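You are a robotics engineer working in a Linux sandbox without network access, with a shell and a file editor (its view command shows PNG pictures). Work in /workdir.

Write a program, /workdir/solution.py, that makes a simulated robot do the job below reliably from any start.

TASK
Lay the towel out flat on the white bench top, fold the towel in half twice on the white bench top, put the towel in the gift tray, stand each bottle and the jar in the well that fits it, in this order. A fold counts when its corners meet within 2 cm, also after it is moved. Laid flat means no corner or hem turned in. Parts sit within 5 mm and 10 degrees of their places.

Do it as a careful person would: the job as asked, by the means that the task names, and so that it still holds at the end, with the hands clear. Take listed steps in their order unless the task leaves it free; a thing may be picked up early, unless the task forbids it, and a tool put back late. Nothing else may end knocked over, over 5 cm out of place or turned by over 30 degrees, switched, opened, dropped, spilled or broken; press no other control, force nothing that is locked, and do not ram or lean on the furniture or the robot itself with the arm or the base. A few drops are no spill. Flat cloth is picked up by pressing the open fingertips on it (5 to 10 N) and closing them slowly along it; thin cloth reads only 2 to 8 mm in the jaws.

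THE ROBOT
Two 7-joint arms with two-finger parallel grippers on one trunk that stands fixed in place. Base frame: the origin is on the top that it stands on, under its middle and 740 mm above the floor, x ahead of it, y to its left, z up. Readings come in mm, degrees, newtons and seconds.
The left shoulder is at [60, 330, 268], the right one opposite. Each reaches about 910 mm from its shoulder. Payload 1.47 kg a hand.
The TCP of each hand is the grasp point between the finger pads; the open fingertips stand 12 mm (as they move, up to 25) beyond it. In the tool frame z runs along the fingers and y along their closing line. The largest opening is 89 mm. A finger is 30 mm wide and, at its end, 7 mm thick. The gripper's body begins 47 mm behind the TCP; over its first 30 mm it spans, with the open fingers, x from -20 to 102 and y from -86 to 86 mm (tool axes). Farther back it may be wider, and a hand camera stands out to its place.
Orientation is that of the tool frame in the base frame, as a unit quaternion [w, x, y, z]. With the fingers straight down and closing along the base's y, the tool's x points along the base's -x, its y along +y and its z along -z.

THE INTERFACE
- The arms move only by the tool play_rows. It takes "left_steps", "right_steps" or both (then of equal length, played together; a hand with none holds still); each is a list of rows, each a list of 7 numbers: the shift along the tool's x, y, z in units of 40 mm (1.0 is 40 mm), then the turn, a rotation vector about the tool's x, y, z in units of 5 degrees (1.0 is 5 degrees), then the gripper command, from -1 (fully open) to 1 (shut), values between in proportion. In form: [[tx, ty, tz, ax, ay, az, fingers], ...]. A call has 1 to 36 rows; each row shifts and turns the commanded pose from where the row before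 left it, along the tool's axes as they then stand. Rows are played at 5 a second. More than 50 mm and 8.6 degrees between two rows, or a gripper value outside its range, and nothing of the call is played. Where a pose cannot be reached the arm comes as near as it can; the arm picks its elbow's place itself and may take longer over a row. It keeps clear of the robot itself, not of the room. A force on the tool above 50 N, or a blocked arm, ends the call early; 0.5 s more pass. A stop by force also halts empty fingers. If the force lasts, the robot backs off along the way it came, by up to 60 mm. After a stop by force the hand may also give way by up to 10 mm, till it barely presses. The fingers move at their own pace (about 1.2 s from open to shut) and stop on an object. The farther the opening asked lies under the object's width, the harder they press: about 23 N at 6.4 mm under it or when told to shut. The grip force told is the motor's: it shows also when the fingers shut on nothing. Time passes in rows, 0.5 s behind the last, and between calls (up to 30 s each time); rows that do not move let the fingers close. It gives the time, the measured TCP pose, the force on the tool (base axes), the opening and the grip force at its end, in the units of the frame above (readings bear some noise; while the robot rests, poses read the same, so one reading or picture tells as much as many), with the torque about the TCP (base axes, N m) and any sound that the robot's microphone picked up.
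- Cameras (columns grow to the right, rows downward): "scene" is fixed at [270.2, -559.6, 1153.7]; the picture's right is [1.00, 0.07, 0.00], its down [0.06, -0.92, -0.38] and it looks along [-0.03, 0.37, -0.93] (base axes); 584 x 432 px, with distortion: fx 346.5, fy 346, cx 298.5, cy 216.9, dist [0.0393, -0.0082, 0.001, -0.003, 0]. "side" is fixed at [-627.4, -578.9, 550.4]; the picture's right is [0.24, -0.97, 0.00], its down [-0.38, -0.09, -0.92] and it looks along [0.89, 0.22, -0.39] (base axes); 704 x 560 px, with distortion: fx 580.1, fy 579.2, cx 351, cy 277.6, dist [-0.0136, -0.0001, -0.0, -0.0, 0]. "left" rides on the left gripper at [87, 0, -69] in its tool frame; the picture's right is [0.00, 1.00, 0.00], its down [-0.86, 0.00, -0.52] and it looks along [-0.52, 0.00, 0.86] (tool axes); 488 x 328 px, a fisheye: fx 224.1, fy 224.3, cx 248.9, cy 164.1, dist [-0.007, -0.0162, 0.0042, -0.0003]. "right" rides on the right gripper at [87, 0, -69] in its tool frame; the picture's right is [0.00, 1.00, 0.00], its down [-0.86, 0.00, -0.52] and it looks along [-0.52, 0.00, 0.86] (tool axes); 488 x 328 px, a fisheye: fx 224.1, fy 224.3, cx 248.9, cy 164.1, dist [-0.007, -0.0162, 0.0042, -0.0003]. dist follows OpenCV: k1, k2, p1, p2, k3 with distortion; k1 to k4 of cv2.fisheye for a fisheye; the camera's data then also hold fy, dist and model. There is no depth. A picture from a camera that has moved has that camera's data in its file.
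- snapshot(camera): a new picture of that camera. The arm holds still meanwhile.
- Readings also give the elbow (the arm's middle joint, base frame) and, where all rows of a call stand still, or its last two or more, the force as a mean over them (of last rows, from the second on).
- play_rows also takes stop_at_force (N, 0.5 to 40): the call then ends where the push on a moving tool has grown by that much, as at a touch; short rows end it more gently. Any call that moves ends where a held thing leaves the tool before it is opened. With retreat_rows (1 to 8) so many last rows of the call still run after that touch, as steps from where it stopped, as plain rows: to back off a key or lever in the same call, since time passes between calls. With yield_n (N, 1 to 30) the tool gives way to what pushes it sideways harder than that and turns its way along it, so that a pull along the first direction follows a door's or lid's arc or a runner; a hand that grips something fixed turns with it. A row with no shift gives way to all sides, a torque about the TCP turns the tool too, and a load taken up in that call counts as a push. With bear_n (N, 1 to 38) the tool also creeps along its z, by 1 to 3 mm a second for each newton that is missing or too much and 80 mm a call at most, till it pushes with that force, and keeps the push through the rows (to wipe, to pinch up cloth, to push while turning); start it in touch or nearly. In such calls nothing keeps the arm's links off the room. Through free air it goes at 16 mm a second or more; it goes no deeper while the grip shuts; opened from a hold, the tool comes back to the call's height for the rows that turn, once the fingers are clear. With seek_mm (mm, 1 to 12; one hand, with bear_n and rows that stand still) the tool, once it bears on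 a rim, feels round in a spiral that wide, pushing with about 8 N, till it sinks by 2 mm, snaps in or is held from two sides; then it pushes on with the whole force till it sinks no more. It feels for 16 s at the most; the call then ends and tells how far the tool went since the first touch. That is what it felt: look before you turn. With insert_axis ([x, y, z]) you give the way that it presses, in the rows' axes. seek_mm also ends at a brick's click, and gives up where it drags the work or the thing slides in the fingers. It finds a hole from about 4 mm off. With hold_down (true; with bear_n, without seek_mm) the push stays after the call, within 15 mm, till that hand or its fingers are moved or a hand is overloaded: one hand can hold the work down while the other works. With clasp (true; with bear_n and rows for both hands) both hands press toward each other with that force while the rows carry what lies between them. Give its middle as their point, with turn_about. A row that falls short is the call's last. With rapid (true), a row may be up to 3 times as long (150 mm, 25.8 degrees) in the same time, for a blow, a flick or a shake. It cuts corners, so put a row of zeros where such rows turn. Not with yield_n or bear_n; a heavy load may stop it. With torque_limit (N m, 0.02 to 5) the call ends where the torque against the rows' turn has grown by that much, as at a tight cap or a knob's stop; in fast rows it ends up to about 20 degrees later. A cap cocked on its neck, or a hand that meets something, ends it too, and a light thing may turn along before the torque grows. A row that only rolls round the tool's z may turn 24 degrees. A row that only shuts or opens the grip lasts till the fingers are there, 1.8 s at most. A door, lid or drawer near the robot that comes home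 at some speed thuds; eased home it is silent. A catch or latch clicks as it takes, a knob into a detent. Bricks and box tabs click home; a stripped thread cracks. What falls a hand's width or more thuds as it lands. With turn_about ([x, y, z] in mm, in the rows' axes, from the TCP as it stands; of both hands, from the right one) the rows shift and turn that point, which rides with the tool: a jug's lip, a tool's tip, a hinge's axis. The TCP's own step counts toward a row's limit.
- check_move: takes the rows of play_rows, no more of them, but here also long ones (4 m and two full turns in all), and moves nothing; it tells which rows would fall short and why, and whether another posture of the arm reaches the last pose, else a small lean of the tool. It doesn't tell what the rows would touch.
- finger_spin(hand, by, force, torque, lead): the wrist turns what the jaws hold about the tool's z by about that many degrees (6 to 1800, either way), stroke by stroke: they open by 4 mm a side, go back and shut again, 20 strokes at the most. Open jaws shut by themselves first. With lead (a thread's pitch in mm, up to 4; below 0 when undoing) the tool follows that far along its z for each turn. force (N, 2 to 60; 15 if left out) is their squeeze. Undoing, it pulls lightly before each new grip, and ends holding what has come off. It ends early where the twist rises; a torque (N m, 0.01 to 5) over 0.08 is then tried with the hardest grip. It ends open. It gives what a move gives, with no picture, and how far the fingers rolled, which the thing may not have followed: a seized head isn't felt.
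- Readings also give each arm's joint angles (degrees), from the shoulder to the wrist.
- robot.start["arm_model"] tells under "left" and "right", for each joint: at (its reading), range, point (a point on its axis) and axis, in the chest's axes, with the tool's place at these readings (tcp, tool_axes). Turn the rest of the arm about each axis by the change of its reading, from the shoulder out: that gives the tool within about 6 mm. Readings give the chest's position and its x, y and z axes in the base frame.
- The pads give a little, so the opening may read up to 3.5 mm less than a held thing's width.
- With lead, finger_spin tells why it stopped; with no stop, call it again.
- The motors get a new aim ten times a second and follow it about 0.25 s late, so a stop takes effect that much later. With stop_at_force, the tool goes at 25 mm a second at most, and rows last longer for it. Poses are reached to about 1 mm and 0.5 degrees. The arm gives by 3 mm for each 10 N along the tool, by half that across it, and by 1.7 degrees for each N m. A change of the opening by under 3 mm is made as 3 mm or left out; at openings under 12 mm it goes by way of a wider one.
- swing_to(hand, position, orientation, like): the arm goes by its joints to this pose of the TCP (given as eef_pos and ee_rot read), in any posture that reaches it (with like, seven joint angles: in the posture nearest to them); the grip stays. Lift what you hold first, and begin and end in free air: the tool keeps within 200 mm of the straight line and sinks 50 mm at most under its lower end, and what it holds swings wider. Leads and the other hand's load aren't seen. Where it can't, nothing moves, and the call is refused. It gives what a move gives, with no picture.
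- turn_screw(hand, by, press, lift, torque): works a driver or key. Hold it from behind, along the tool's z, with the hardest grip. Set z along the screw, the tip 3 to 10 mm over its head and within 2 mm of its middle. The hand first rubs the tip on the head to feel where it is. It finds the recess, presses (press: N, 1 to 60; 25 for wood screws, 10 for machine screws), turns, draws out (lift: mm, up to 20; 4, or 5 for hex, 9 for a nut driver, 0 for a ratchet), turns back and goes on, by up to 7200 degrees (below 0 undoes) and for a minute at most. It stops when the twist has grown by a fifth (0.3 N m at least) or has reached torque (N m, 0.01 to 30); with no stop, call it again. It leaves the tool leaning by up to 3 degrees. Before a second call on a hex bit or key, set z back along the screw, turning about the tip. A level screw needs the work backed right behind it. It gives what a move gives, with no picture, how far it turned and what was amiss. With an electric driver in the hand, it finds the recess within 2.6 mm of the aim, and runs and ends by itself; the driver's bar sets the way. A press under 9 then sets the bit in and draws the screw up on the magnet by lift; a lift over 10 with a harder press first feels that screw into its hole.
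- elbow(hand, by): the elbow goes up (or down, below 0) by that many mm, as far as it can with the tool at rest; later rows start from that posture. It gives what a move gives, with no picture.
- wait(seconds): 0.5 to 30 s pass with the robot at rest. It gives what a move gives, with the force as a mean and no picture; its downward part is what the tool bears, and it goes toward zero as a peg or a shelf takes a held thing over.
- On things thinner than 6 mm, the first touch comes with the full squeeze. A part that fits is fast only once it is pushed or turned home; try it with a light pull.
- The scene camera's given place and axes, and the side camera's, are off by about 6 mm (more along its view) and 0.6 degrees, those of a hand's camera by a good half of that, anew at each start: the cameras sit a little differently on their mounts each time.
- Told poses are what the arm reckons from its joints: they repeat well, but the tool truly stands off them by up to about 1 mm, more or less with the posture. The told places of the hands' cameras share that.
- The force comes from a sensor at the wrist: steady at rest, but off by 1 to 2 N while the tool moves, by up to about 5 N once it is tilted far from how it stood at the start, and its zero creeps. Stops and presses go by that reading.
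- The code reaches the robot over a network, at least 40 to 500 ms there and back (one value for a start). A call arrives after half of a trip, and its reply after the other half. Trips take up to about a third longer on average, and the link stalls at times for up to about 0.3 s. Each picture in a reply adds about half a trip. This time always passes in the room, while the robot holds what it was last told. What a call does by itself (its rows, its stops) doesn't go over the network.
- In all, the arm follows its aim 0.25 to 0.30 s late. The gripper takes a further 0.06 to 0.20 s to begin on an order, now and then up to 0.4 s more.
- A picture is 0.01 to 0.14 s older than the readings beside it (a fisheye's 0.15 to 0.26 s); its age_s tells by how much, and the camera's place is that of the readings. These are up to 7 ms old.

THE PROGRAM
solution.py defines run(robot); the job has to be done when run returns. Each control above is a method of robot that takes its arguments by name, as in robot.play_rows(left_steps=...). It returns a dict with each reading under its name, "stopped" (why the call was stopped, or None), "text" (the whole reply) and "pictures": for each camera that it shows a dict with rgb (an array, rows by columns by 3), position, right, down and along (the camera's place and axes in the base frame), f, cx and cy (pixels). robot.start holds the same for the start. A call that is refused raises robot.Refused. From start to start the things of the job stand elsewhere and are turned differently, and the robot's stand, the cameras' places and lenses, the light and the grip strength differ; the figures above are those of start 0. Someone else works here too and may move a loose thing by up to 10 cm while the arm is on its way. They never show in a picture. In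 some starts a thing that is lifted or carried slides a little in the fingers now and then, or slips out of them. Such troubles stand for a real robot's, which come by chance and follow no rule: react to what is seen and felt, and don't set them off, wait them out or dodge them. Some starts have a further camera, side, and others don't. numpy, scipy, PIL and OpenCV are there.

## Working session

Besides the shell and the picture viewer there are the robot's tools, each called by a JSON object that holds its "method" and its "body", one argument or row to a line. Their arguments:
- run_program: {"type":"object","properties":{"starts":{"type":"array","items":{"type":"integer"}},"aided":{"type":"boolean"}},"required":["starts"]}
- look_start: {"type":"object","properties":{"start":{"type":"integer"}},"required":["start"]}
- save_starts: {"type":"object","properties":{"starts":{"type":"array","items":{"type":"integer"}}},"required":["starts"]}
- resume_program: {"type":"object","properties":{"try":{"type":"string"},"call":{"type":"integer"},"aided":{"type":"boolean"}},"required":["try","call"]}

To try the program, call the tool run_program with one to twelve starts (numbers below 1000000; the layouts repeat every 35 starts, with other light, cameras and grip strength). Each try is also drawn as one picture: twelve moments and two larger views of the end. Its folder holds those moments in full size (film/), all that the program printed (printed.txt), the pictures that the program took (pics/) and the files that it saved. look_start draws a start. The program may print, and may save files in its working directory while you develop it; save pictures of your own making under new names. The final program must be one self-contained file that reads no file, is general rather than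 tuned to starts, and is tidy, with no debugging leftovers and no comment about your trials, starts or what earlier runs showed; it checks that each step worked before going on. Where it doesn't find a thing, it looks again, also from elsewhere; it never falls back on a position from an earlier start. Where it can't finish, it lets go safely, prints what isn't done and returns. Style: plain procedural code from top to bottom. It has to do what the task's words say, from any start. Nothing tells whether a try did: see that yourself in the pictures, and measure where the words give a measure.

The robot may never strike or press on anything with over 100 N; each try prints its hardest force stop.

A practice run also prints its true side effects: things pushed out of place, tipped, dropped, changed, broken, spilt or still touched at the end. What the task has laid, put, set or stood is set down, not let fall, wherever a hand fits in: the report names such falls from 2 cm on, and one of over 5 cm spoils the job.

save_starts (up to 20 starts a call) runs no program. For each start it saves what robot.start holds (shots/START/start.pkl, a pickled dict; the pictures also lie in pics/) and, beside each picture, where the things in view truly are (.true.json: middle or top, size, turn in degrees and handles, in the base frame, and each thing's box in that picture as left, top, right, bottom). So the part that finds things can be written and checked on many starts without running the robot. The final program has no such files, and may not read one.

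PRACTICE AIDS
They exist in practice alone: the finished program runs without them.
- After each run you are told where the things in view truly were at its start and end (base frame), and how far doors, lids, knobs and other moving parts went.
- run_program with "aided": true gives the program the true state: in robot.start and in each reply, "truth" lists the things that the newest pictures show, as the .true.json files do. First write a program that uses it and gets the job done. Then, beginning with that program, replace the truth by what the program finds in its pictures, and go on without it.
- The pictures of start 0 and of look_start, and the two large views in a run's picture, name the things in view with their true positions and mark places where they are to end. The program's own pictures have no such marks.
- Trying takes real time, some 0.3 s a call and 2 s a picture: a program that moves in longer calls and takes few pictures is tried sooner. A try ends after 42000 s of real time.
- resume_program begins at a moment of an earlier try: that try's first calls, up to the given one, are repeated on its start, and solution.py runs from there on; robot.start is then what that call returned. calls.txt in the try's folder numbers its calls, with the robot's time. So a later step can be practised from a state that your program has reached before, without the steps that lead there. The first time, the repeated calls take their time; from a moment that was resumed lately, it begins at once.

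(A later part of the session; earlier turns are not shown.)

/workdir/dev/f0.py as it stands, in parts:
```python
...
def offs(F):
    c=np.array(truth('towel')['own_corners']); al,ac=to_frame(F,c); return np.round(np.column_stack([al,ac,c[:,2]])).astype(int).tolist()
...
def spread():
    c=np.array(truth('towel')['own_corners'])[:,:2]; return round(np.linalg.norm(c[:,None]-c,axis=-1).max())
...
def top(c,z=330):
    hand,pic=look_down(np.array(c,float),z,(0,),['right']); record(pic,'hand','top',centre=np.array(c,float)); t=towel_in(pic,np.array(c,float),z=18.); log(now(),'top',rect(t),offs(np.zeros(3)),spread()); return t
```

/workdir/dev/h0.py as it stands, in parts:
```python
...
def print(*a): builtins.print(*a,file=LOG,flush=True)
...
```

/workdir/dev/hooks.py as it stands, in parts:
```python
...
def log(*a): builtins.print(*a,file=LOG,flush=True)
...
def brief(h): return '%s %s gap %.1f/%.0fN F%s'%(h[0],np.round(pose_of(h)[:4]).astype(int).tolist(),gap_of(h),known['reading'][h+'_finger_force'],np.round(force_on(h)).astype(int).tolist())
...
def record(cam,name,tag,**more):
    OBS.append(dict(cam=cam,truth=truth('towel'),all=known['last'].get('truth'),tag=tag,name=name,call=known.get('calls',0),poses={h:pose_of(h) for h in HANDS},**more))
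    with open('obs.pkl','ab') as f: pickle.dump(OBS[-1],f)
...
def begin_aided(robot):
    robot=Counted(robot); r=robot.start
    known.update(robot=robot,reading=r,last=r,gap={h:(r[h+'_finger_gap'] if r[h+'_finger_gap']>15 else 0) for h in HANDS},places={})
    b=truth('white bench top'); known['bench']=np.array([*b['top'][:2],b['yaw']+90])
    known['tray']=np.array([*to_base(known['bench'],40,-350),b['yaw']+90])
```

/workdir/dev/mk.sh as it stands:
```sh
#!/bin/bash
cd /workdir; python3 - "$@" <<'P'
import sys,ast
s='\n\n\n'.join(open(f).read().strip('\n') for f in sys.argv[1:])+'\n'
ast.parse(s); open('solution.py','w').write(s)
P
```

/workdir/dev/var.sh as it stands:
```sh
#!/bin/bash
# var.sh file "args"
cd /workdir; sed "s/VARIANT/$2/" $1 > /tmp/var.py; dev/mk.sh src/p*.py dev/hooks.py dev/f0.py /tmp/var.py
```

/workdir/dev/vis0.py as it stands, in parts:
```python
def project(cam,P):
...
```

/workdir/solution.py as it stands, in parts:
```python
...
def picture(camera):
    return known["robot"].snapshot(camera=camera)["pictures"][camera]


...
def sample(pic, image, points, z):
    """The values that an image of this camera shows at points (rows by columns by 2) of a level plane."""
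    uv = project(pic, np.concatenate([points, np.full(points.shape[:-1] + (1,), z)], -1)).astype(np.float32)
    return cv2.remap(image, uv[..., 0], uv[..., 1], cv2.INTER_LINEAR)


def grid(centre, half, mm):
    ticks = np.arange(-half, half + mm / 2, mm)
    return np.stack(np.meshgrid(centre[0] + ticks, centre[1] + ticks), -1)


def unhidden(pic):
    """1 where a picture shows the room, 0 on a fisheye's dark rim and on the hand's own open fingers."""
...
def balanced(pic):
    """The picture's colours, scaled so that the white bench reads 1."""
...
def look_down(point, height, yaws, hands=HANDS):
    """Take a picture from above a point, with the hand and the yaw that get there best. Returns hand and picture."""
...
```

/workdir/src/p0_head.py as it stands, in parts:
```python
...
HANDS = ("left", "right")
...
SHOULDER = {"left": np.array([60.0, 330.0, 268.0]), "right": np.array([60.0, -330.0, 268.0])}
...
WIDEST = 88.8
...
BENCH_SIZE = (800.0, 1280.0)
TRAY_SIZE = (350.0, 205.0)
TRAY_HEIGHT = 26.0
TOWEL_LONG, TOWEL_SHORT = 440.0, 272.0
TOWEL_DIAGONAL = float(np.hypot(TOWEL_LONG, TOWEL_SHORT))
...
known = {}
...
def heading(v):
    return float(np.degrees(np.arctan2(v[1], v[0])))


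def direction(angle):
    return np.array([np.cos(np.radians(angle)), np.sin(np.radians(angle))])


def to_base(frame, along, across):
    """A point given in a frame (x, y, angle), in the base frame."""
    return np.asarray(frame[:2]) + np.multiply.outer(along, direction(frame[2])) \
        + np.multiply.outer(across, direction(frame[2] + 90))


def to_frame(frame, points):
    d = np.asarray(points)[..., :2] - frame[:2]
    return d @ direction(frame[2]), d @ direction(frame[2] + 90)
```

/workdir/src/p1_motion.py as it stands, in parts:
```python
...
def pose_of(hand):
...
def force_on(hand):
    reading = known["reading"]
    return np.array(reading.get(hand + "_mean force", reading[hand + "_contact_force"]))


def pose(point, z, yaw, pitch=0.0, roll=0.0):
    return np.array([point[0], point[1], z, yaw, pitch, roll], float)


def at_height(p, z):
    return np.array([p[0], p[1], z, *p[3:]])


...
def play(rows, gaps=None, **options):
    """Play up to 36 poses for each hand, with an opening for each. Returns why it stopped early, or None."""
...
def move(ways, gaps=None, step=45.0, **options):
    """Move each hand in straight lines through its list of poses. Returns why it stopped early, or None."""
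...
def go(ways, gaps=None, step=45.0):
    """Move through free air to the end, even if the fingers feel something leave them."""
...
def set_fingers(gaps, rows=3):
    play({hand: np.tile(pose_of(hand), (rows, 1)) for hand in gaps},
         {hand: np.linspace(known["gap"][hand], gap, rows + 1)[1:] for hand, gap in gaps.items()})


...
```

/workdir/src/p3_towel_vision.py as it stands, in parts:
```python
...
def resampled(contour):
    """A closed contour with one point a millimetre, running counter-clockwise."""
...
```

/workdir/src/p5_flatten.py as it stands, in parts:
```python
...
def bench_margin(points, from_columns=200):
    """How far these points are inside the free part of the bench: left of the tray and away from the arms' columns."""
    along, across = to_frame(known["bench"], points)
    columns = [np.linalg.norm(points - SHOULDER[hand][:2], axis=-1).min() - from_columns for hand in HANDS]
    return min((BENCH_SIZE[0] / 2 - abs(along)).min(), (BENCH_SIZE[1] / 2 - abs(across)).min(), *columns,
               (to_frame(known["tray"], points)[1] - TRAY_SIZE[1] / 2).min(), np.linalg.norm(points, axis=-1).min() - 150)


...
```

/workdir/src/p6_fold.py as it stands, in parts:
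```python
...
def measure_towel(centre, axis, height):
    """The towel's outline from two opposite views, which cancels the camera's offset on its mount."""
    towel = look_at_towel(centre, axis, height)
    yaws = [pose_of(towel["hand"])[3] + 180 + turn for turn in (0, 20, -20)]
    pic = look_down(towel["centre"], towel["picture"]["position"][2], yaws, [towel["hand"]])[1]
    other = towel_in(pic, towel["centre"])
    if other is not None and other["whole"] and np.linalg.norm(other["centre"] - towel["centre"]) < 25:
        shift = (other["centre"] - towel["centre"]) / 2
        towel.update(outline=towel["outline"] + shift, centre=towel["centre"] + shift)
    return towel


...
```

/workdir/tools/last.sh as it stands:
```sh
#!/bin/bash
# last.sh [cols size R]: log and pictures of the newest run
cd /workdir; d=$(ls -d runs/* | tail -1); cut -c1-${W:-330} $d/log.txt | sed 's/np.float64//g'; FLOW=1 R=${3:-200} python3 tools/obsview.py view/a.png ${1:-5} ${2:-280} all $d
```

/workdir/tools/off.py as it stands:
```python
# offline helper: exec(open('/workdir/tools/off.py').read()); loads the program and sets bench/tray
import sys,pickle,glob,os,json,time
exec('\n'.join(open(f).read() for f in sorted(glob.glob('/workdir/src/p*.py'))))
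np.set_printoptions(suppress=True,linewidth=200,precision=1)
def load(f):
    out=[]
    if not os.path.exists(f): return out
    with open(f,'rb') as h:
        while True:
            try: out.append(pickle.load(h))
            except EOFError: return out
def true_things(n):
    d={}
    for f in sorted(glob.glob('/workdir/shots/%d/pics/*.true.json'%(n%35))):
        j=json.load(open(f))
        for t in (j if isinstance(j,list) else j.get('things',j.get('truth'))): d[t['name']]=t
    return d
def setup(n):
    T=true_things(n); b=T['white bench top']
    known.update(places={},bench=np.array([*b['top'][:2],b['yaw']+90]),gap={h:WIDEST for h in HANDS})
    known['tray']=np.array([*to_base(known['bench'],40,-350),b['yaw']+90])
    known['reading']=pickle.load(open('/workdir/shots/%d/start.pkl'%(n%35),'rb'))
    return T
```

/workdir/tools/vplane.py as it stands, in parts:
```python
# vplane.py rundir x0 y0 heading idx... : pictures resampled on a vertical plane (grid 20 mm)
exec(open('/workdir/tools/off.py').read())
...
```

View /workdir/view/a.png

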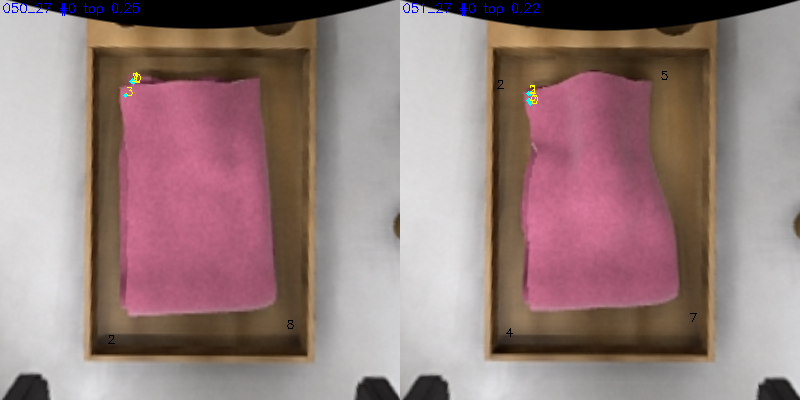

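```bash
cd /workdir && tail -3 runs/050_start27/calls.txt | cut -c1-100; cat > dev/e30.py <<'E'
def run(robot):
    begin_aided(robot); h='right'; Z=np.zeros(3); known['gap'][h]=WIDEST
    log(offs(Z))
    K=lambda x,z,y=-548.: pose((x,y),z+25.3,0)
    go({h:[K(385,80)]},{h:0}); set_fingers({h:0},4)
    for z in (26,22,18,15):
        go({h:[K(385,z+20),K(385,z)]},step=15); a=offs(Z); f=force_on(h)
        go({h:[K(400,z)]},step=5); go({h:[K(400,z+25)]},step=15); log(z,np.round(f,1),a,'->',offs(Z),spread())
    top((328,-600))
E
dev/var.sh dev/e30.py ""; tail -1 runs/050_start27/calls.txt | cut -d' ' -f1
```

```text
107 269.0 s play_rows
108 271.0 s play_rows
109 271.2 s snapshot
109
```

{"method": "resume_program", "body": {
  "try": "050_start27",
  "call": 109,
  "aided": true
}}

```text
start 27: the program ran to its end; ended at 295 s after 16 calls; force stops 0; side effects: none; picture: runs/052_start27/film.png
truly, at the start (base frame, mm): towel middle [295.0, -22.0, 19.0], its own corners [[291.0, -91.0, 3.0], [386.0, -9.0, 3.0], [184.0, 122.0, 3.0], [232.0, -136.0, 14.0]], 36% lying open; white bench top top [320.0, -250.0, 0.0], turned -90.0 degrees; tray top [328.0, -600.0, 5.0], turned -90.0 degrees; round conditioner bottle middle [305.0, -801.0, 44.0], turned -13.0 degrees; small shampoo bottle middle [417.0, -817.0, 51.0], turned -90.0 degrees; small mask jar middle [84.0, -781.0, 23.0], turned -1.0 degrees
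truly, at the end (base frame, mm): towel middle [368.0, -589.0, 19.0], its own corners [[462.0, -541.0, 8.0], [462.0, -540.0, 14.0], [462.0, -538.0, 22.0], [468.0, -540.0, 50.0]], 24% lying open; white bench top top [320.0, -250.0, 0.0], turned -90.0 degrees; tray top [328.0, -600.0, 5.0], turned -90.0 degrees; round conditioner bottle middle [305.0, -801.0, 44.0], turned -13.0 degrees; small shampoo bottle middle [417.0, -817.0, 51.0], turned -90.0 degrees; small mask jar middle [84.0, -781.0, 23.0], turned -1.0 degrees; gift tray middle [360.0, -600.0, 13.0], turned -90.0 degrees
```

```bash
cd /workdir && tools/last.sh 1 400 190
```

```text
[[440, -537, 9], [442, -536, 15], [441, -535, 24], [427, -529, 32]]
26 [ 0.8 -0.6 -0.2] [[440, -537, 9], [442, -536, 15], [441, -534, 24], [427, -529, 32]] -> [[442, -537, 9], [444, -536, 15], [443, -534, 23], [432, -531, 32]] 13
22 [ 0.1 -0.2  0.6] [[442, -537, 9], [444, -536, 16], [443, -534, 24], [431, -531, 33]] -> [[458, -540, 9], [460, -540, 15], [459, -538, 24], [448, -535, 32]] 13
18 [-0.4 -0.4  2.8] [[458, -540, 9], [460, -540, 16], [459, -538, 24], [447, -535, 33]] -> [[462, -541, 9], [463, -540, 15], [462, -539, 24], [461, -538, 32]] 3
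15 [-0.8  0.8  5.8] [[462, -541, 9], [463, -540, 15], [462, -539, 24], [460, -537, 32]] -> [[462, -541, 8], [462, -540, 14], [462, -538, 22], [468, -540, 50]] 6
[c16 294s] top [ 366.5 -591.1  213.8  143.    -7.8] [[462, -541, 8], [462, -540, 14], [462, -538, 22], [468, -540, 50]] 6
```

```bash
cd /workdir && cat > dev/e31.py <<'E'
def variant(x,g,f,extra):
    h='right'; Z=np.zeros(3); known['gap'][h]=WIDEST; log(offs(Z))
    p=pose((x,-597.),50,0)
    go({h:[at_height(p,100)]},{h:g}); move({h:[at_height(p,48)]},step=15)
    play({h:np.tile(pose_of(h),(5,1))},bear_n=f); p=pose_of(h); log(brief(h),offs(Z))
    move({h:[p+[22+extra,0,0,0,0,0]]},step=5,bear_n=f); log('wall',brief(h),offs(Z),spread())
    move({h:[p+[-3,0,0,0,0,0]]},step=5,bear_n=f); log('back',brief(h),offs(Z),spread())
    go({h:[at_height(pose_of(h),150)]},step=20); top((328,-600))
def run(robot):
    begin_aided(robot)
    variant(VARIANT)
E
dev/var.sh dev/e31.py "385,72,3,12"
```

```text
(no output)
```

{"method": "resume_program", "body": {
  "try": "050_start27",
  "call": 109,
  "aided": true
}}

```text
start 27: the program ran to its end; ended at 286 s after 8 calls; force stops 0; side effects: none; picture: runs/053_start27/film.png
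truly, at the start (base frame, mm): towel middle [295.0, -22.0, 19.0], its own corners [[291.0, -91.0, 3.0], [386.0, -9.0, 3.0], [184.0, 122.0, 3.0], [232.0, -136.0, 14.0]], 36% lying open; white bench top top [320.0, -250.0, 0.0], turned -90.0 degrees; tray top [328.0, -600.0, 5.0], turned -90.0 degrees; round conditioner bottle middle [305.0, -801.0, 44.0], turned -13.0 degrees; small shampoo bottle middle [417.0, -817.0, 51.0], turned -90.0 degrees; small mask jar middle [84.0, -781.0, 23.0], turned -1.0 degrees
truly, at the end (base frame, mm): towel middle [334.0, -593.0, 18.0], its own corners [[435.0, -537.0, 9.0], [438.0, -536.0, 15.0], [438.0, -534.0, 22.0], [427.0, -530.0, 33.0]], 25% lying open; white bench top top [320.0, -250.0, 0.0], turned -90.0 degrees; tray top [328.0, -600.0, 5.0], turned -90.0 degrees; round conditioner bottle middle [305.0, -801.0, 44.0], turned -13.0 degrees; small shampoo bottle middle [417.0, -817.0, 51.0], turned -90.0 degrees; small mask jar middle [84.0, -781.0, 23.0], turned -1.0 degrees; gift tray middle [360.0, -600.0, 13.0], turned -90.0 degrees
```

```bash
cd /workdir && tools/last.sh 1 400 190
```

```text
[[440, -537, 9], [442, -536, 15], [441, -535, 24], [427, -529, 32]]
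r [385, -597, 42, 0] gap 71.6/0N F[1, 0, 0] [[440, -537, 10], [442, -536, 16], [440, -535, 25], [426, -530, 33]]
wall r [419, -597, 40, 0] gap 72.0/1N F[-1, 0, 2] [[463, -536, 10], [463, -536, 16], [462, -534, 24], [450, -531, 44]] 14
back r [383, -597, 39, 0] gap 72.0/1N F[2, 0, 2] [[434, -538, 10], [437, -537, 15], [436, -535, 23], [424, -530, 35]] 15
[c8 285s] top [ 331.2 -595.7  213.4  140.2    0.9] [[435, -537, 9], [438, -536, 15], [438, -534, 22], [427, -530, 33]] 13
```

View /workdir/view/a.png

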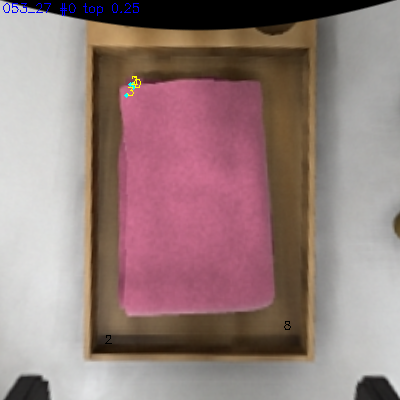

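```bash
cd /workdir
cat > /tmp/v.py <<'E'
exec(open('/workdir/tools/off.py').read())
tiles=[]
for n in (0,2,4,9,13,16,21,34):
    T=setup(n); pic=known['reading']['pictures']['scene']
    im=sample(pic,pic['rgb'],grid([330,-100],900,5),0.).transpose(1,0,2)[::-1,::-1].copy()
    cv2.putText(im,'%d %s'%(n,np.int32(pic['position'])),(3,14),0,.45,(255,255,0)); tiles.append(im)
cv2.imwrite('/workdir/view/a.png',np.vstack([np.hstack(tiles[:4]),np.hstack(tiles[4:])])[...,::-1])
E
python3 /tmp/v.py
```

```text
(no output)
```

View /workdir/view/a.png

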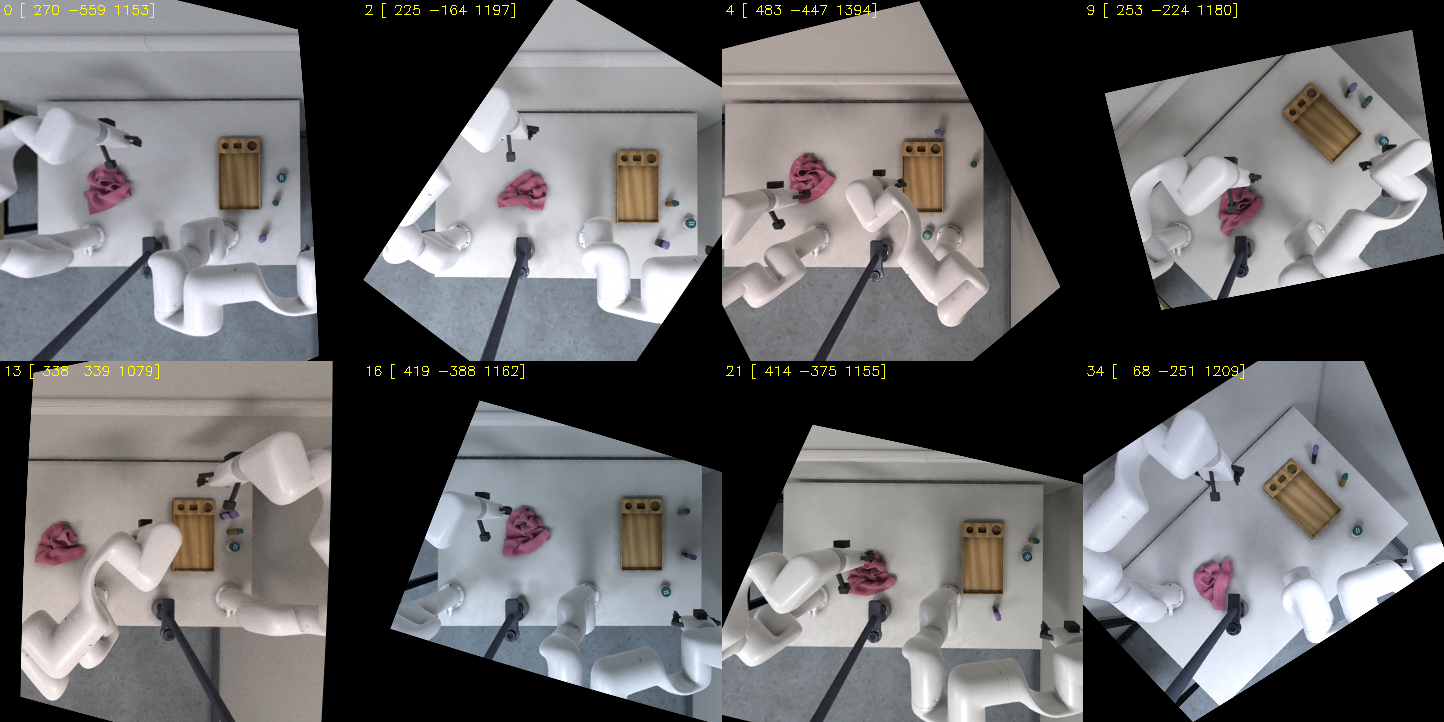

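```bash
cd /workdir && cat > dev/e32.py <<'E'
def run(robot):
    begin_aided(robot); h='right'; known['gap'][h]=WIDEST
    for pt,z,yaw in (((500,-600),180,0),((500,-600),330,-90),((500,-600),250,90),((417,-817),300,-60),((305,-801),290,-60),((84,-781),250,-90)):
        hand,pic=look_down(np.array(pt,float),z,(yaw,),[h]); record(pic,'hand','v',centre=np.array(pt,float)); log(brief(h),pic['position'])
E
dev/var.sh dev/e32.py ""
```

```text
(no output)
```

{"method": "resume_program", "body": {
  "try": "050_start27",
  "call": 109,
  "aided": true
}}

```text
start 27: the program ran to its end; ended at 295 s after 12 calls; force stops 0; side effects: none; picture: runs/054_start27/film.png
truly, at the start (base frame, mm): towel middle [295.0, -22.0, 19.0], its own corners [[291.0, -91.0, 3.0], [386.0, -9.0, 3.0], [184.0, 122.0, 3.0], [232.0, -136.0, 14.0]], 36% lying open; white bench top top [320.0, -250.0, 0.0], turned -90.0 degrees; tray top [328.0, -600.0, 5.0], turned -90.0 degrees; round conditioner bottle middle [305.0, -801.0, 44.0], turned -13.0 degrees; small shampoo bottle middle [417.0, -817.0, 51.0], turned -90.0 degrees; small mask jar middle [84.0, -781.0, 23.0], turned -1.0 degrees
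truly, at the end (base frame, mm): towel middle [335.0, -594.0, 18.0], its own corners [[440.0, -537.0, 9.0], [442.0, -536.0, 15.0], [441.0, -535.0, 24.0], [427.0, -529.0, 32.0]], 25% lying open; white bench top top [320.0, -250.0, 0.0], turned -90.0 degrees; tray top [328.0, -600.0, 5.0], turned -90.0 degrees; round conditioner bottle middle [305.0, -801.0, 44.0], turned -13.0 degrees; small shampoo bottle middle [417.0, -817.0, 51.0], turned -90.0 degrees; small mask jar middle [84.0, -781.0, 23.0], turned -1.0 degrees; gift tray middle [360.0, -600.0, 13.0], turned -90.0 degrees
```

```bash
cd /workdir && d=$(ls -d runs/* | tail -1); cat $d/log.txt; cat > /tmp/v.py <<E
exec(open('/workdir/tools/off.py').read())
O=load('$d/obs.pkl'); t=[o['cam']['rgb'] for o in O]
cv2.imwrite('/workdir/view/a.png',np.vstack([np.hstack(t[:3]),np.hstack(t[3:])])[...,::-1])
print([x for x in O[0]['all'] if x['name']!='towel'])
E
python3 /tmp/v.py
```

```text
r [435, -600, 90, 0] gap 88.7/0N F[0, 0, -1] [ 500.5 -600.4  179.5]
r [499, -534, 241, -90] gap 88.7/0N F[1, 0, 0] [ 498.5 -600.7  330.4]
r [500, -666, 160, 90] gap 88.7/0N F[0, 0, 0] [ 499.8 -599.4  249.5]
r [383, -760, 212, -60] gap 88.7/0N F[1, 0, 0] [ 416.8 -817.8  301.2]
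r [273, -744, 201, -60] gap 88.7/0N F[1, 0, 0] [ 305.5 -800.5  290.3]
r [84, -714, 161, -90] gap 88.7/0N F[1, 0, 0] [  83.2 -780.4  250.6]
[{'name': 'white bench top', 'top': [320.0, -250.0, 0.0], 'size': [1280.0, 800.0], 'yaw': -90.0}, {'name': 'tray', 'top': [328.0, -600.0, 5.0], 'size': [193.0, 274.0], 'yaw': -90.0}, {'name': 'round conditioner bottle', 'centre': [305.0, -801.0, 44.0], 'size': [32.0, 32.0, 88.0], 'yaw': -13.0, 'tilt': 0, 'foot_top_z': [0.0, 88.0]}, {'name': 'small shampoo bottle', 'centre': [417.0, -817.0, 51.0], 'size': [38.0, 26.0, 102.0], 'yaw': -90.0, 'tilt': 0, 'foot_top_z': [0.0, 102.0]}, {'name': 'small mask jar', 'centre': [84.0, -781.0, 23.0], 'size': [46.0, 46.0, 46.0], 'yaw': -1.0, 'tilt': 0, 'foot_top_z': [0.0, 46.0]}, {'name': 'gift tray', 'centre': [360.0, -600.0, 13.0], 'size': [205.0, 350.0, 26.0], 'yaw': -90.0, 'tilt': 0, 'foot_top_z': [0.0, 26.0]}]
```

View /workdir/view/a.png

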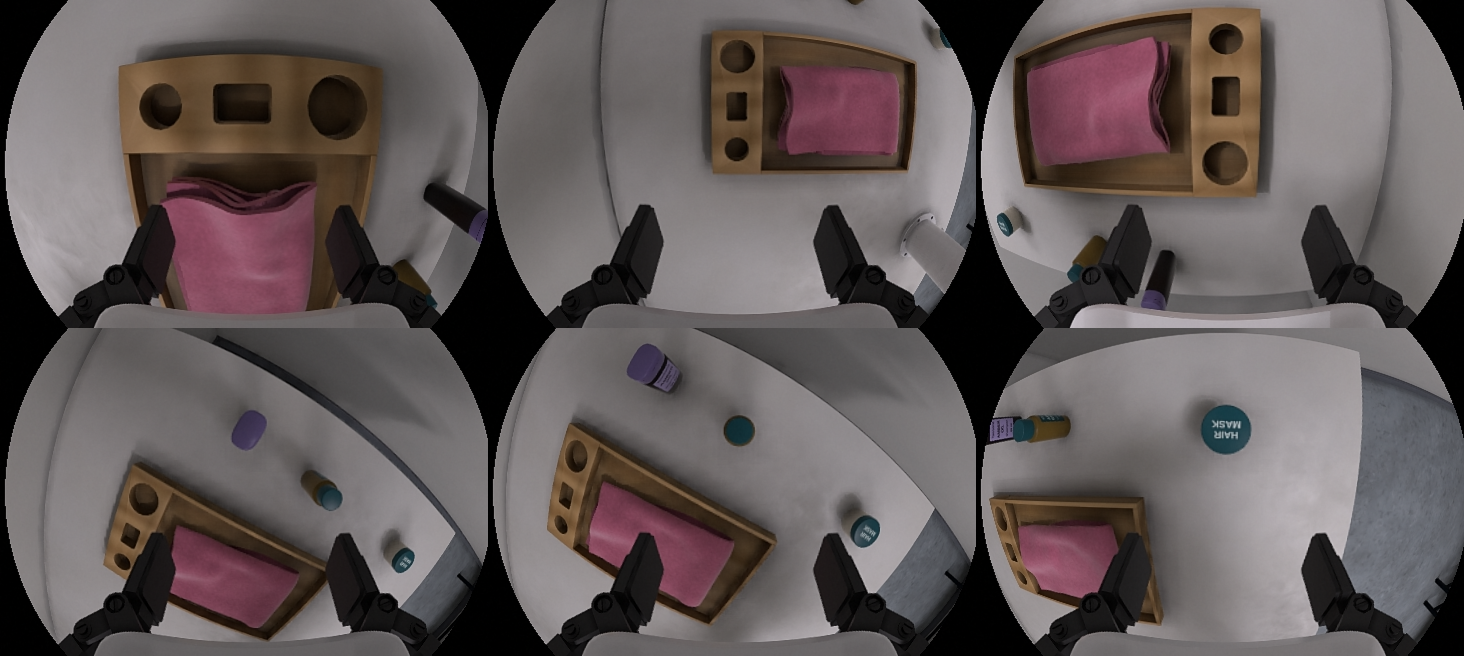

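```bash
cd /workdir && d=$(ls -d runs/* | tail -1); cat > /tmp/v.py <<E
exec(open('/workdir/tools/off.py').read())
O=load('$d/obs.pkl')
def pl(k,c,z,half,mm):
    pic=O[k]['cam']; im=sample(pic,balanced(pic),grid(c,half,mm),z).transpose(1,0,2)[::-1,::-1]; return np.ascontiguousarray(np.clip(im*255,0,255).astype(np.uint8))
rows=[pl(k,(500,-600),26.,120,.5)[140:340] for k in range(3)]
for im in rows: im[::20,::20]=(0,255,0)
caps=[pl(k,c,z,40,.5)[:160,:160] for k,c,z in ((3,(417,-817),102.),(4,(305,-801),88.),(5,(84,-781),46.))]
for im in caps: im[::20,::20]=(0,255,0)
def vp(k,c):
    pic=O[k]['cam']; a=heading(np.array(c)-pic['position'][:2])+90; s,z=np.meshgrid(np.arange(-40,40,.5),np.arange(130,-10,-.5))
    P=np.dstack([c[0]+s*np.cos(np.radians(a)),c[1]+s*np.sin(np.radians(a)),z]); uv=project(pic,P).astype(np.float32)
    im=np.clip(cv2.remap(balanced(pic),uv[...,0],uv[...,1],cv2.INTER_CUBIC)*255,0,255).astype(np.uint8); im[::20,::20]=(0,255,0); return im
sides=[vp(5,(417,-817)),vp(5,(305,-801)),vp(4,(84,-781))]
right=np.vstack([np.hstack(caps),np.hstack(sides),np.zeros((160,480,3),np.uint8)])
cv2.imwrite('/workdir/view/a.png',np.hstack([np.vstack(rows),right])[...,::-1])
b=balanced(O[0]['cam']); print(b[70,240],b[104,160],b[104,240],b[200,135]); 
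for k,p in ((3,(102,248)),(4,(102,250)),(5,(90,245))): print(np.round(balanced(O[k]['cam'])[p]*100))
E
python3 /tmp/v.py
```

```text
[0.6 0.5 0.3] [0.3 0.2 0.2] [0.2 0.1 0.1] [0.7 0.5 0.4]
[52. 45. 69.]
[12. 35. 39.]
[16. 40. 45.]
```

View /workdir/view/a.png

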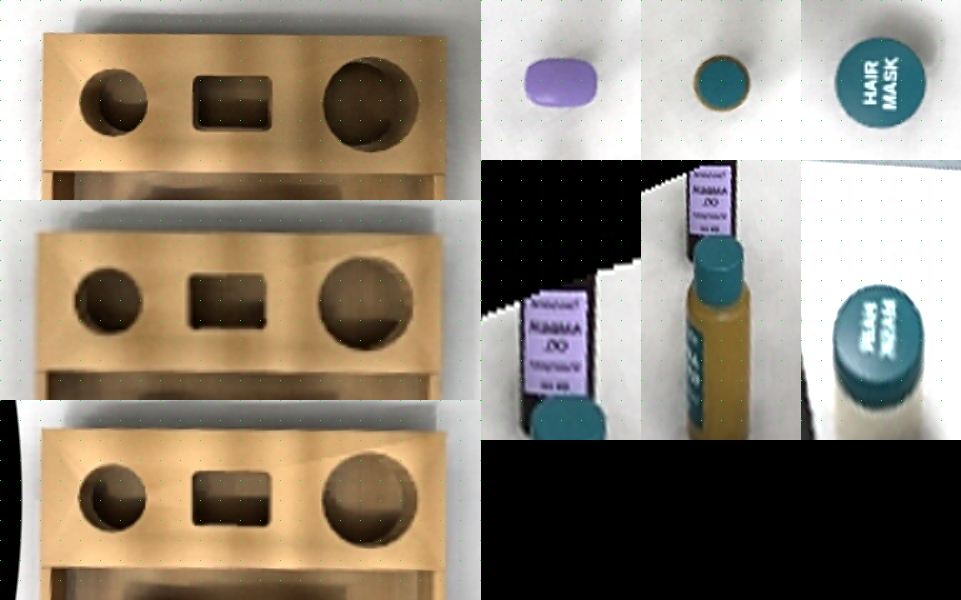

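```bash
cd /workdir
cat > src/p4_things.py <<'E'
# ---------------------------------------------------------------- seeing the bench, the tray and the containers

def find_bench(pic):
    """The bench's frame: the rectangle under both arms that has the most edges along its sides."""
    mm, grey, seen = 6, np.log(balanced(pic).mean(2) + 0.05), unhidden(pic)
    along, across = np.meshgrid(*[np.arange(-1080.0, 1081, mm)] * 2)
    deep, wide = (int(side / mm) for side in BENCH_SIZE)
    best = (-np.inf, None)
    for angle in np.arange(-75, 76, 1.5):
        points = to_base([300, 0, angle], along, across)
        plane = sample(pic, grey, points, 0.0)
        shown = cv2.erode(sample(pic, seen, points, 0.0), np.ones((5, 5)))
        score = 0
        for axis, run, length, apart in ((1, (1, 15), (1, wide), deep), (0, (15, 1), (deep, 1), wide)):
            edge = np.minimum(abs(cv2.blur(np.gradient(plane, axis=axis) * shown, run)), 0.06)
            side = cv2.boxFilter(edge, -1, length, normalize=False, borderType=cv2.BORDER_CONSTANT)
            score = score + np.sqrt(np.roll(side, apart // 2, axis)) + np.sqrt(np.roll(side, -(apart // 2), axis))
        for hand in HANDS:
            a, c = to_frame([300, 0, angle], SHOULDER[hand])
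            score = score * (abs(along - a) < BENCH_SIZE[0] / 2) * (abs(across - c) < BENCH_SIZE[1] / 2)
        peak = np.unravel_index(np.nanargmax(score), score.shape)
        best = max(best, (score[peak], np.array([*points[peak], angle])), key=lambda entry: entry[0])
    return best[1]


def tint(pic, colour):
    """For each pixel, how much it has of a colour: 0 for none, about 1 for the full colour."""
    red, green, blue = np.moveaxis(balanced(pic), -1, 0)
    amount = {"wood": 10 * np.minimum(red - green, green - blue), "teal": 5 * (np.minimum(green, blue) - red),
              "purple": 11 * np.minimum(blue - red, 3 * (red - green))}[colour]
    return np.maximum(amount / (red + green + blue + 0.15), 0) * unhidden(pic)


def spot(pic, image, shape, z, points, angles, band):
    """Where among a grid of points an image is most brighter inside a shape than round it: contrast and frame.

    A shape is a box with rounded corners: (length, width, radius).
    """
    mm = points[0, 1, 0] - points[0, 0, 0]
    plane = sample(pic, image, points, z)
    along, across = to_frame(known["bench"], points)
    plane *= (abs(along) < BENCH_SIZE[0] / 2 + 20) & (abs(across) < BENCH_SIZE[1] / 2 + 20)
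    offsets = grid([0, 0], mm * np.ceil((np.hypot(*shape[:2]) / 2 + band) / mm), mm)
    best = (-np.inf, None)
    for angle in angles:
        beyond = [abs(c) - side / 2 + shape[2] for c, side in zip(to_frame([0, 0, angle], offsets), shape)]
        distance = np.hypot(*np.maximum(beyond, 0)) + np.minimum(np.maximum(*beyond), 0) - shape[2]
        inside, outside = (abs(distance - sense * band / 2) < band / 2 for sense in (-1, 1))
        response = cv2.filter2D(plane, -1, inside / inside.sum() - outside / outside.sum())
        peak = np.unravel_index(response.argmax(), response.shape)
        best = max(best, (response[peak], np.array([*points[peak], angle])), key=lambda entry: entry[0])
    return best


def fit_rim(pic, image, shape, frame, top, foot, reaches):
    """Fit a shape to the rim where an image falls off outward. Returns its frame, the share that fits and its growth.

    The rim is seen at the height top, except where the shape's side faces the camera: there it is seen at foot.
    """
    ways = direction(np.arange(2.5, 360, 5)).T
    rim = resampled(np.sign(ways) * (np.array(shape[:2]) / 2 - shape[2]) + shape[2] * ways)
    slope = np.roll(rim, -1, 0) - np.roll(rim, 1, 0)
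    outward = np.degrees(np.arctan2(-slope[:, 0], slope[:, 1]))
    frame, growth = np.array(frame, float), 0.0
    for reach in reaches:
        normals, spokes = direction(outward + frame[2]).T, to_base([0, 0, frame[2]], *rim.T)
        points = frame[:2] + spokes + growth * normals
        z = np.where(((pic["position"][:2] - points) * normals).sum(1) > 0, foot, top)[:, None, None]
        ticks = np.arange(-reach - 2, reach + 2.1, 0.25)
        lines = points[:, None] + ticks[:, None] * normals[:, None]
        fall = -np.gradient(cv2.GaussianBlur(sample(pic, image, lines, z), (0, 0), 3, sigmaY=1), axis=1)[:, 8:-8]
        offsets = ticks[8:-8][fall.argmax(1)]
        usable = (fall.max(1) > 0.006) & (sample(pic, unhidden(pic), lines, z).min(1) > 0.99)
        lever = np.radians(spokes[:, 0] * normals[:, 1] - spokes[:, 1] * normals[:, 0])
        effect = np.column_stack([normals, lever, np.ones(len(rim))])
        weights = usable * 1.0
        for width in (4, 2, 1, 0.7, 0.7):
            change = np.linalg.solve((effect.T * weights) @ effect + 0.02 * np.eye(4), (effect.T * weights) @ offsets)
            weights = usable / (1 + ((offsets - effect @ change) / width) ** 2) ** 2
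        frame, growth = frame + change[:3], growth + change[3]
    return frame, (weights > 0.1).mean(), growth


def tray_in(pic, near, half):
    """The tray's frame as a picture shows it, or None."""
    wood = tint(pic, "wood")
    angles = known["bench"][2] + np.arange(-45, 46, 3)
    contrast, frame = spot(pic, np.minimum(2 * wood, 1), TRAY_SHAPE, TRAY_HEIGHT, grid(near, half, 4), angles, 20)
    if contrast < 0.4:
        return None
    if pic["model"] != "fisheye":
        return frame
    frame, share, growth = fit_rim(pic, np.minimum(wood, 1), TRAY_SHAPE, frame, TRAY_HEIGHT, 0, (9, 3))
    return frame if share > 0.4 and abs(growth) < 4 else None


def wells_in(pic):
    """The frame of the well that fits each container, or None unless the picture shows all of them."""
    dark = -np.log(balanced(pic)[..., 0] + 0.05)
    wells = {}
    for name, kind in CONTAINERS.items():
        shape = np.add(kind["body"], [WELL_PLAY, WELL_PLAY, WELL_PLAY / 2])
        block = grid(to_base(known["tray"], WELLS_ALONG, 0), 105, 0.75)
        frame = spot(pic, dark, shape, TRAY_HEIGHT, block, [known["tray"][2] + 90], 2.0)[1]
        wells[name], share, growth = fit_rim(pic, dark, shape, frame, TRAY_HEIGHT, TRAY_HEIGHT, (2.5, 1.5))
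        if share < 0.6 or abs(growth) > 2:
            return None
    return wells


def cap_in(pic, name, near, half, floor=0.0):
    """The frame of a standing container as a picture shows its cap, or None."""
    kind = CONTAINERS[name]
    colour, top = tint(pic, kind["colour"]), floor + kind["height"]
    angles = [0] if kind["cap"][0] == kind["cap"][1] else range(0, 180, 15)
    contrast, frame = spot(pic, np.minimum(2 * colour, 1), kind["cap"], top - kind["skirt"] / 2,
                           grid(near, half, 2), angles, 10)
    if contrast < 0.4:
        return None
    if pic["model"] != "fisheye":
        return frame
    frame, share, growth = fit_rim(pic, np.minimum(colour, 1), kind["cap"], frame, top, top - kind["skirt"], (6, 3, 2))
    return frame if share > 0.6 and abs(growth) < 2.5 else None
E
python3 - <<'E'
s=open('/workdir/src/p0_head.py').read()
s=s.replace('''TRAY_SIZE = (350.0, 205.0)
TRAY_HEIGHT = 26.0
''','''TRAY_SHAPE = (350.0, 205.0, 1.0)
TRAY_HEIGHT, TRAY_FLOOR = 26.0, 5.0
TRAY_SIDE, RIM_INSIDE = 102.5, 96.5     # across the tray, from its middle to its rim's outer and inner faces
BAY_ALONG, BAY_END = -32.0, 105.0       # along the tray, from its middle to the towel bay's middle and far end
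WELLS_ALONG, WELL_PLAY = 140.0, 2.5
# Shapes are (length, width, corner radius). The skirt is the cap's height; grip is where the TCP takes the container.
CONTAINERS = {
    "shampoo bottle": {"colour": "purple", "body": (38, 26, 3), "cap": (36, 24, 9), "height": 102, "skirt": 18, "grip": 74},
    "conditioner bottle": {"colour": "teal", "body": (32, 32, 16), "cap": (24, 24, 12), "height": 88, "skirt": 16, "grip": 56},
    "jar": {"colour": "teal", "body": (46, 46, 23), "cap": (46, 46, 23), "height": 46, "skirt": 12, "grip": 49}}
''')
open('/workdir/src/p0_head.py','w').write(s)
s=open('/workdir/src/p5_flatten.py').read().replace('TRAY_SIZE[1] / 2','TRAY_SIDE'); open('/workdir/src/p5_flatten.py','w').write(s)
E
cat > /tmp/t4.py <<'E'
exec(open('/workdir/tools/off.py').read())
TN={"shampoo bottle":'small shampoo bottle',"conditioner bottle":'round conditioner bottle',"jar":'small mask jar'}
import warnings; warnings.simplefilter('ignore')
for n in map(int,sys.argv[1:]):
    T=setup(n); B,R=known['bench'].copy(),known['tray'].copy(); pic=pickle.load(open('/workdir/shots/%d/start.pkl'%n,'rb'))['pictures']['scene']
    t0=time.process_time(); b=find_bench(pic); t1=time.process_time()-t0; known['bench']=b
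    tr=tray_in(pic,b[:2],760); s='%2d bench %s (%.1fs) tray %s '%(n,np.int32(b-B),t1,None if tr is None else np.int32(tr-R))
    for k in CONTAINERS:
        f=cap_in(pic,k,b[:2],760); s+=' %s %s'%(k[:3],None if f is None else np.int32(f[:2]-T[TN[k]]['centre'][:2]))
    print(s,'%.1fs'%(time.process_time()-t0))
E
python3 /tmp/t4.py $(seq 0 34)
```

```text
 0 bench [ 34 176   0] (4.8s) tray [-2  2  0]  sha [-2  0] con [-116 1150] jar None 6.0s
 1 bench [10 -4  0] (3.8s) tray [14  6  0]  sha [11  8] con [9 7] jar [14  9] 5.3s
 2 bench [ 18 -40   0] (4.2s) tray [-14 -22   0]  sha [-24 -21] con [-15 -27] jar [-19 -30] 5.6s
 3 bench [ 25 -53  -1] (2.7s) tray [ 5 16 -1]  sha [-2 12] con [ 1 11] jar [-2 15] 3.7s
 4 bench [136 156   0] (2.5s) tray [ -8 -10   0]  sha [-12  -4] con [-334  206] jar [-14  -4] 3.4s
 5 bench [16 -6  0] (2.9s) tray [-20   4   0]  sha [-16   5] con [-15   3] jar [-17   4] 4.0s
 6 bench [  10 -288    0] (3.7s) tray [-18  -6   3]  sha [-22 -10] con [-15 -11] jar [-19 -10] 4.7s
 7 bench [28  4  0] (3.2s) tray [-4 22  0]  sha [-7 19] con [-3 59] jar [-4 18] 4.2s
 8 bench [ 41 -68   3] (2.6s) tray [ 5 13  0]  sha [11  8] con [ 9 10] jar [ 9 10] 3.6s
 9 bench [35  0  1] (3.0s) tray [ 0 -9  1]  sha [  7 -13] con [  4 -14] jar [  0 -15] 4.0s
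10 bench [ 16 -18   0] (3.5s) tray [4 0 0]  sha [ 5 -3] con [ 5 -1] jar [ 3 -2] 4.5s
11 bench [ 34 -38   0] (3.3s) tray [ 14 -16   0]  sha [ 12 -20] con [ 13 -22] jar [ 12 -22] 4.5s
12 bench [23 13  1] (3.2s) tray [-8  3 -1]  sha None con [-5  3] jar [-5  3] 4.1s
13 bench [  37 -371    3] (2.6s) tray [-2 -9  0]  sha [-15  28] con [-5 -9] jar [-4 -8] 3.6s
14 bench [ 16 -22   0] (3.1s) tray [ -8 -16   0]  sha [ -9 -12] con [ -7 -12] jar [ -7 -12] 4.2s
15 bench [ 161 -205   61] (3.4s) tray None  sha [ 9 20] con [12 14] jar [11  9] 4.5s
16 bench [ 22 -20   0] (4.1s) tray [2 2 0]  sha [2 0] con [ 5 -4] jar [0 0] 5.5s
17 bench [34  0  0] (3.5s) tray [ -2 -10   0]  sha [ 4 -7] con [  5 -15] jar [  4 -17] 4.7s
18 bench [ 32 182  -1] (2.9s) tray [-3 -3 -1]  sha None con None jar None 4.3s
19 bench [-113  -24  -21] (4.1s) tray [ -5 -18   0]  sha [ -3 -20] con [  0 -21] jar [ -2 -22] 5.5s
20 bench [ 19 175  -1] (4.1s) tray [ -4 -10   1]  sha None con None jar None 5.5s
21 bench [ 14 -12   0] (3.8s) tray [-10  -2   0]  sha [-14   3] con [-14  -3] jar [-16  -3] 4.9s
22 bench [  39 -112    1] (3.0s) tray [7 9 1]  sha [11  5] con [9 5] jar [11  6] 4.3s
23 bench [ 16 166   0] (2.9s) tray [ 0 -4  0]  sha None con [-2 -6] jar [-1 -7] 4.1s
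24 bench [38 -6  1] (3.7s) tray [10  7  1]  sha [13  3] con [13  4] jar [11  2] 4.8s
25 bench [  34 -338    0] (3.1s) tray [-2 -8  0]  sha [  2 -13] con [  2 -15] jar [  3 -13] 4.1s
26 bench [-134 -228   36] (2.9s) tray [1 1 0]  sha [ 0 -4] con [ 1 -1] jar [0 0] 4.2s
27 bench [-10 -56  -1] (3.3s) tray [-14  -6  -1]  sha [-15  -7] con [-15  -7] jar [-16  -7] 4.7s
28 bench [ 28 -20   0] (3.4s) tray [ 0 -2  0]  sha [-5 -8] con [-4 -7] jar [-3 -6] 4.8s
29 bench [ 38 -17  -1] (3.1s) tray [ 2 -3 -1]  sha [ 0 -6] con [ 0 -5] jar [ 0 -4] 4.5s
30 bench [25  0  3] (3.2s) tray [9 2 0]  sha [6 3] con [6 2] jar [8 0] 4.5s
31 bench [ 34 -14   0] (2.9s) tray [-14   4   0]  sha [ 1 -2] con [-1 -3] jar [-4 -3] 3.9s
32 bench [ 28 -28   0] (3.7s) tray [ -4 -14   0]  sha [ -3 -16] con [ -1 -16] jar [  0 -16] 5.0s
33 bench [ 27 -30   1] (3.3s) tray [ 3 -4 -1]  sha [ 2 -4] con [ 0 -3] jar [ 1 -2] 4.3s
34 bench [-38  32   0] (2.7s) tray [-6 15  0]  sha [ 2 11] con [-5 12] jar [-7 13] 3.6s
```

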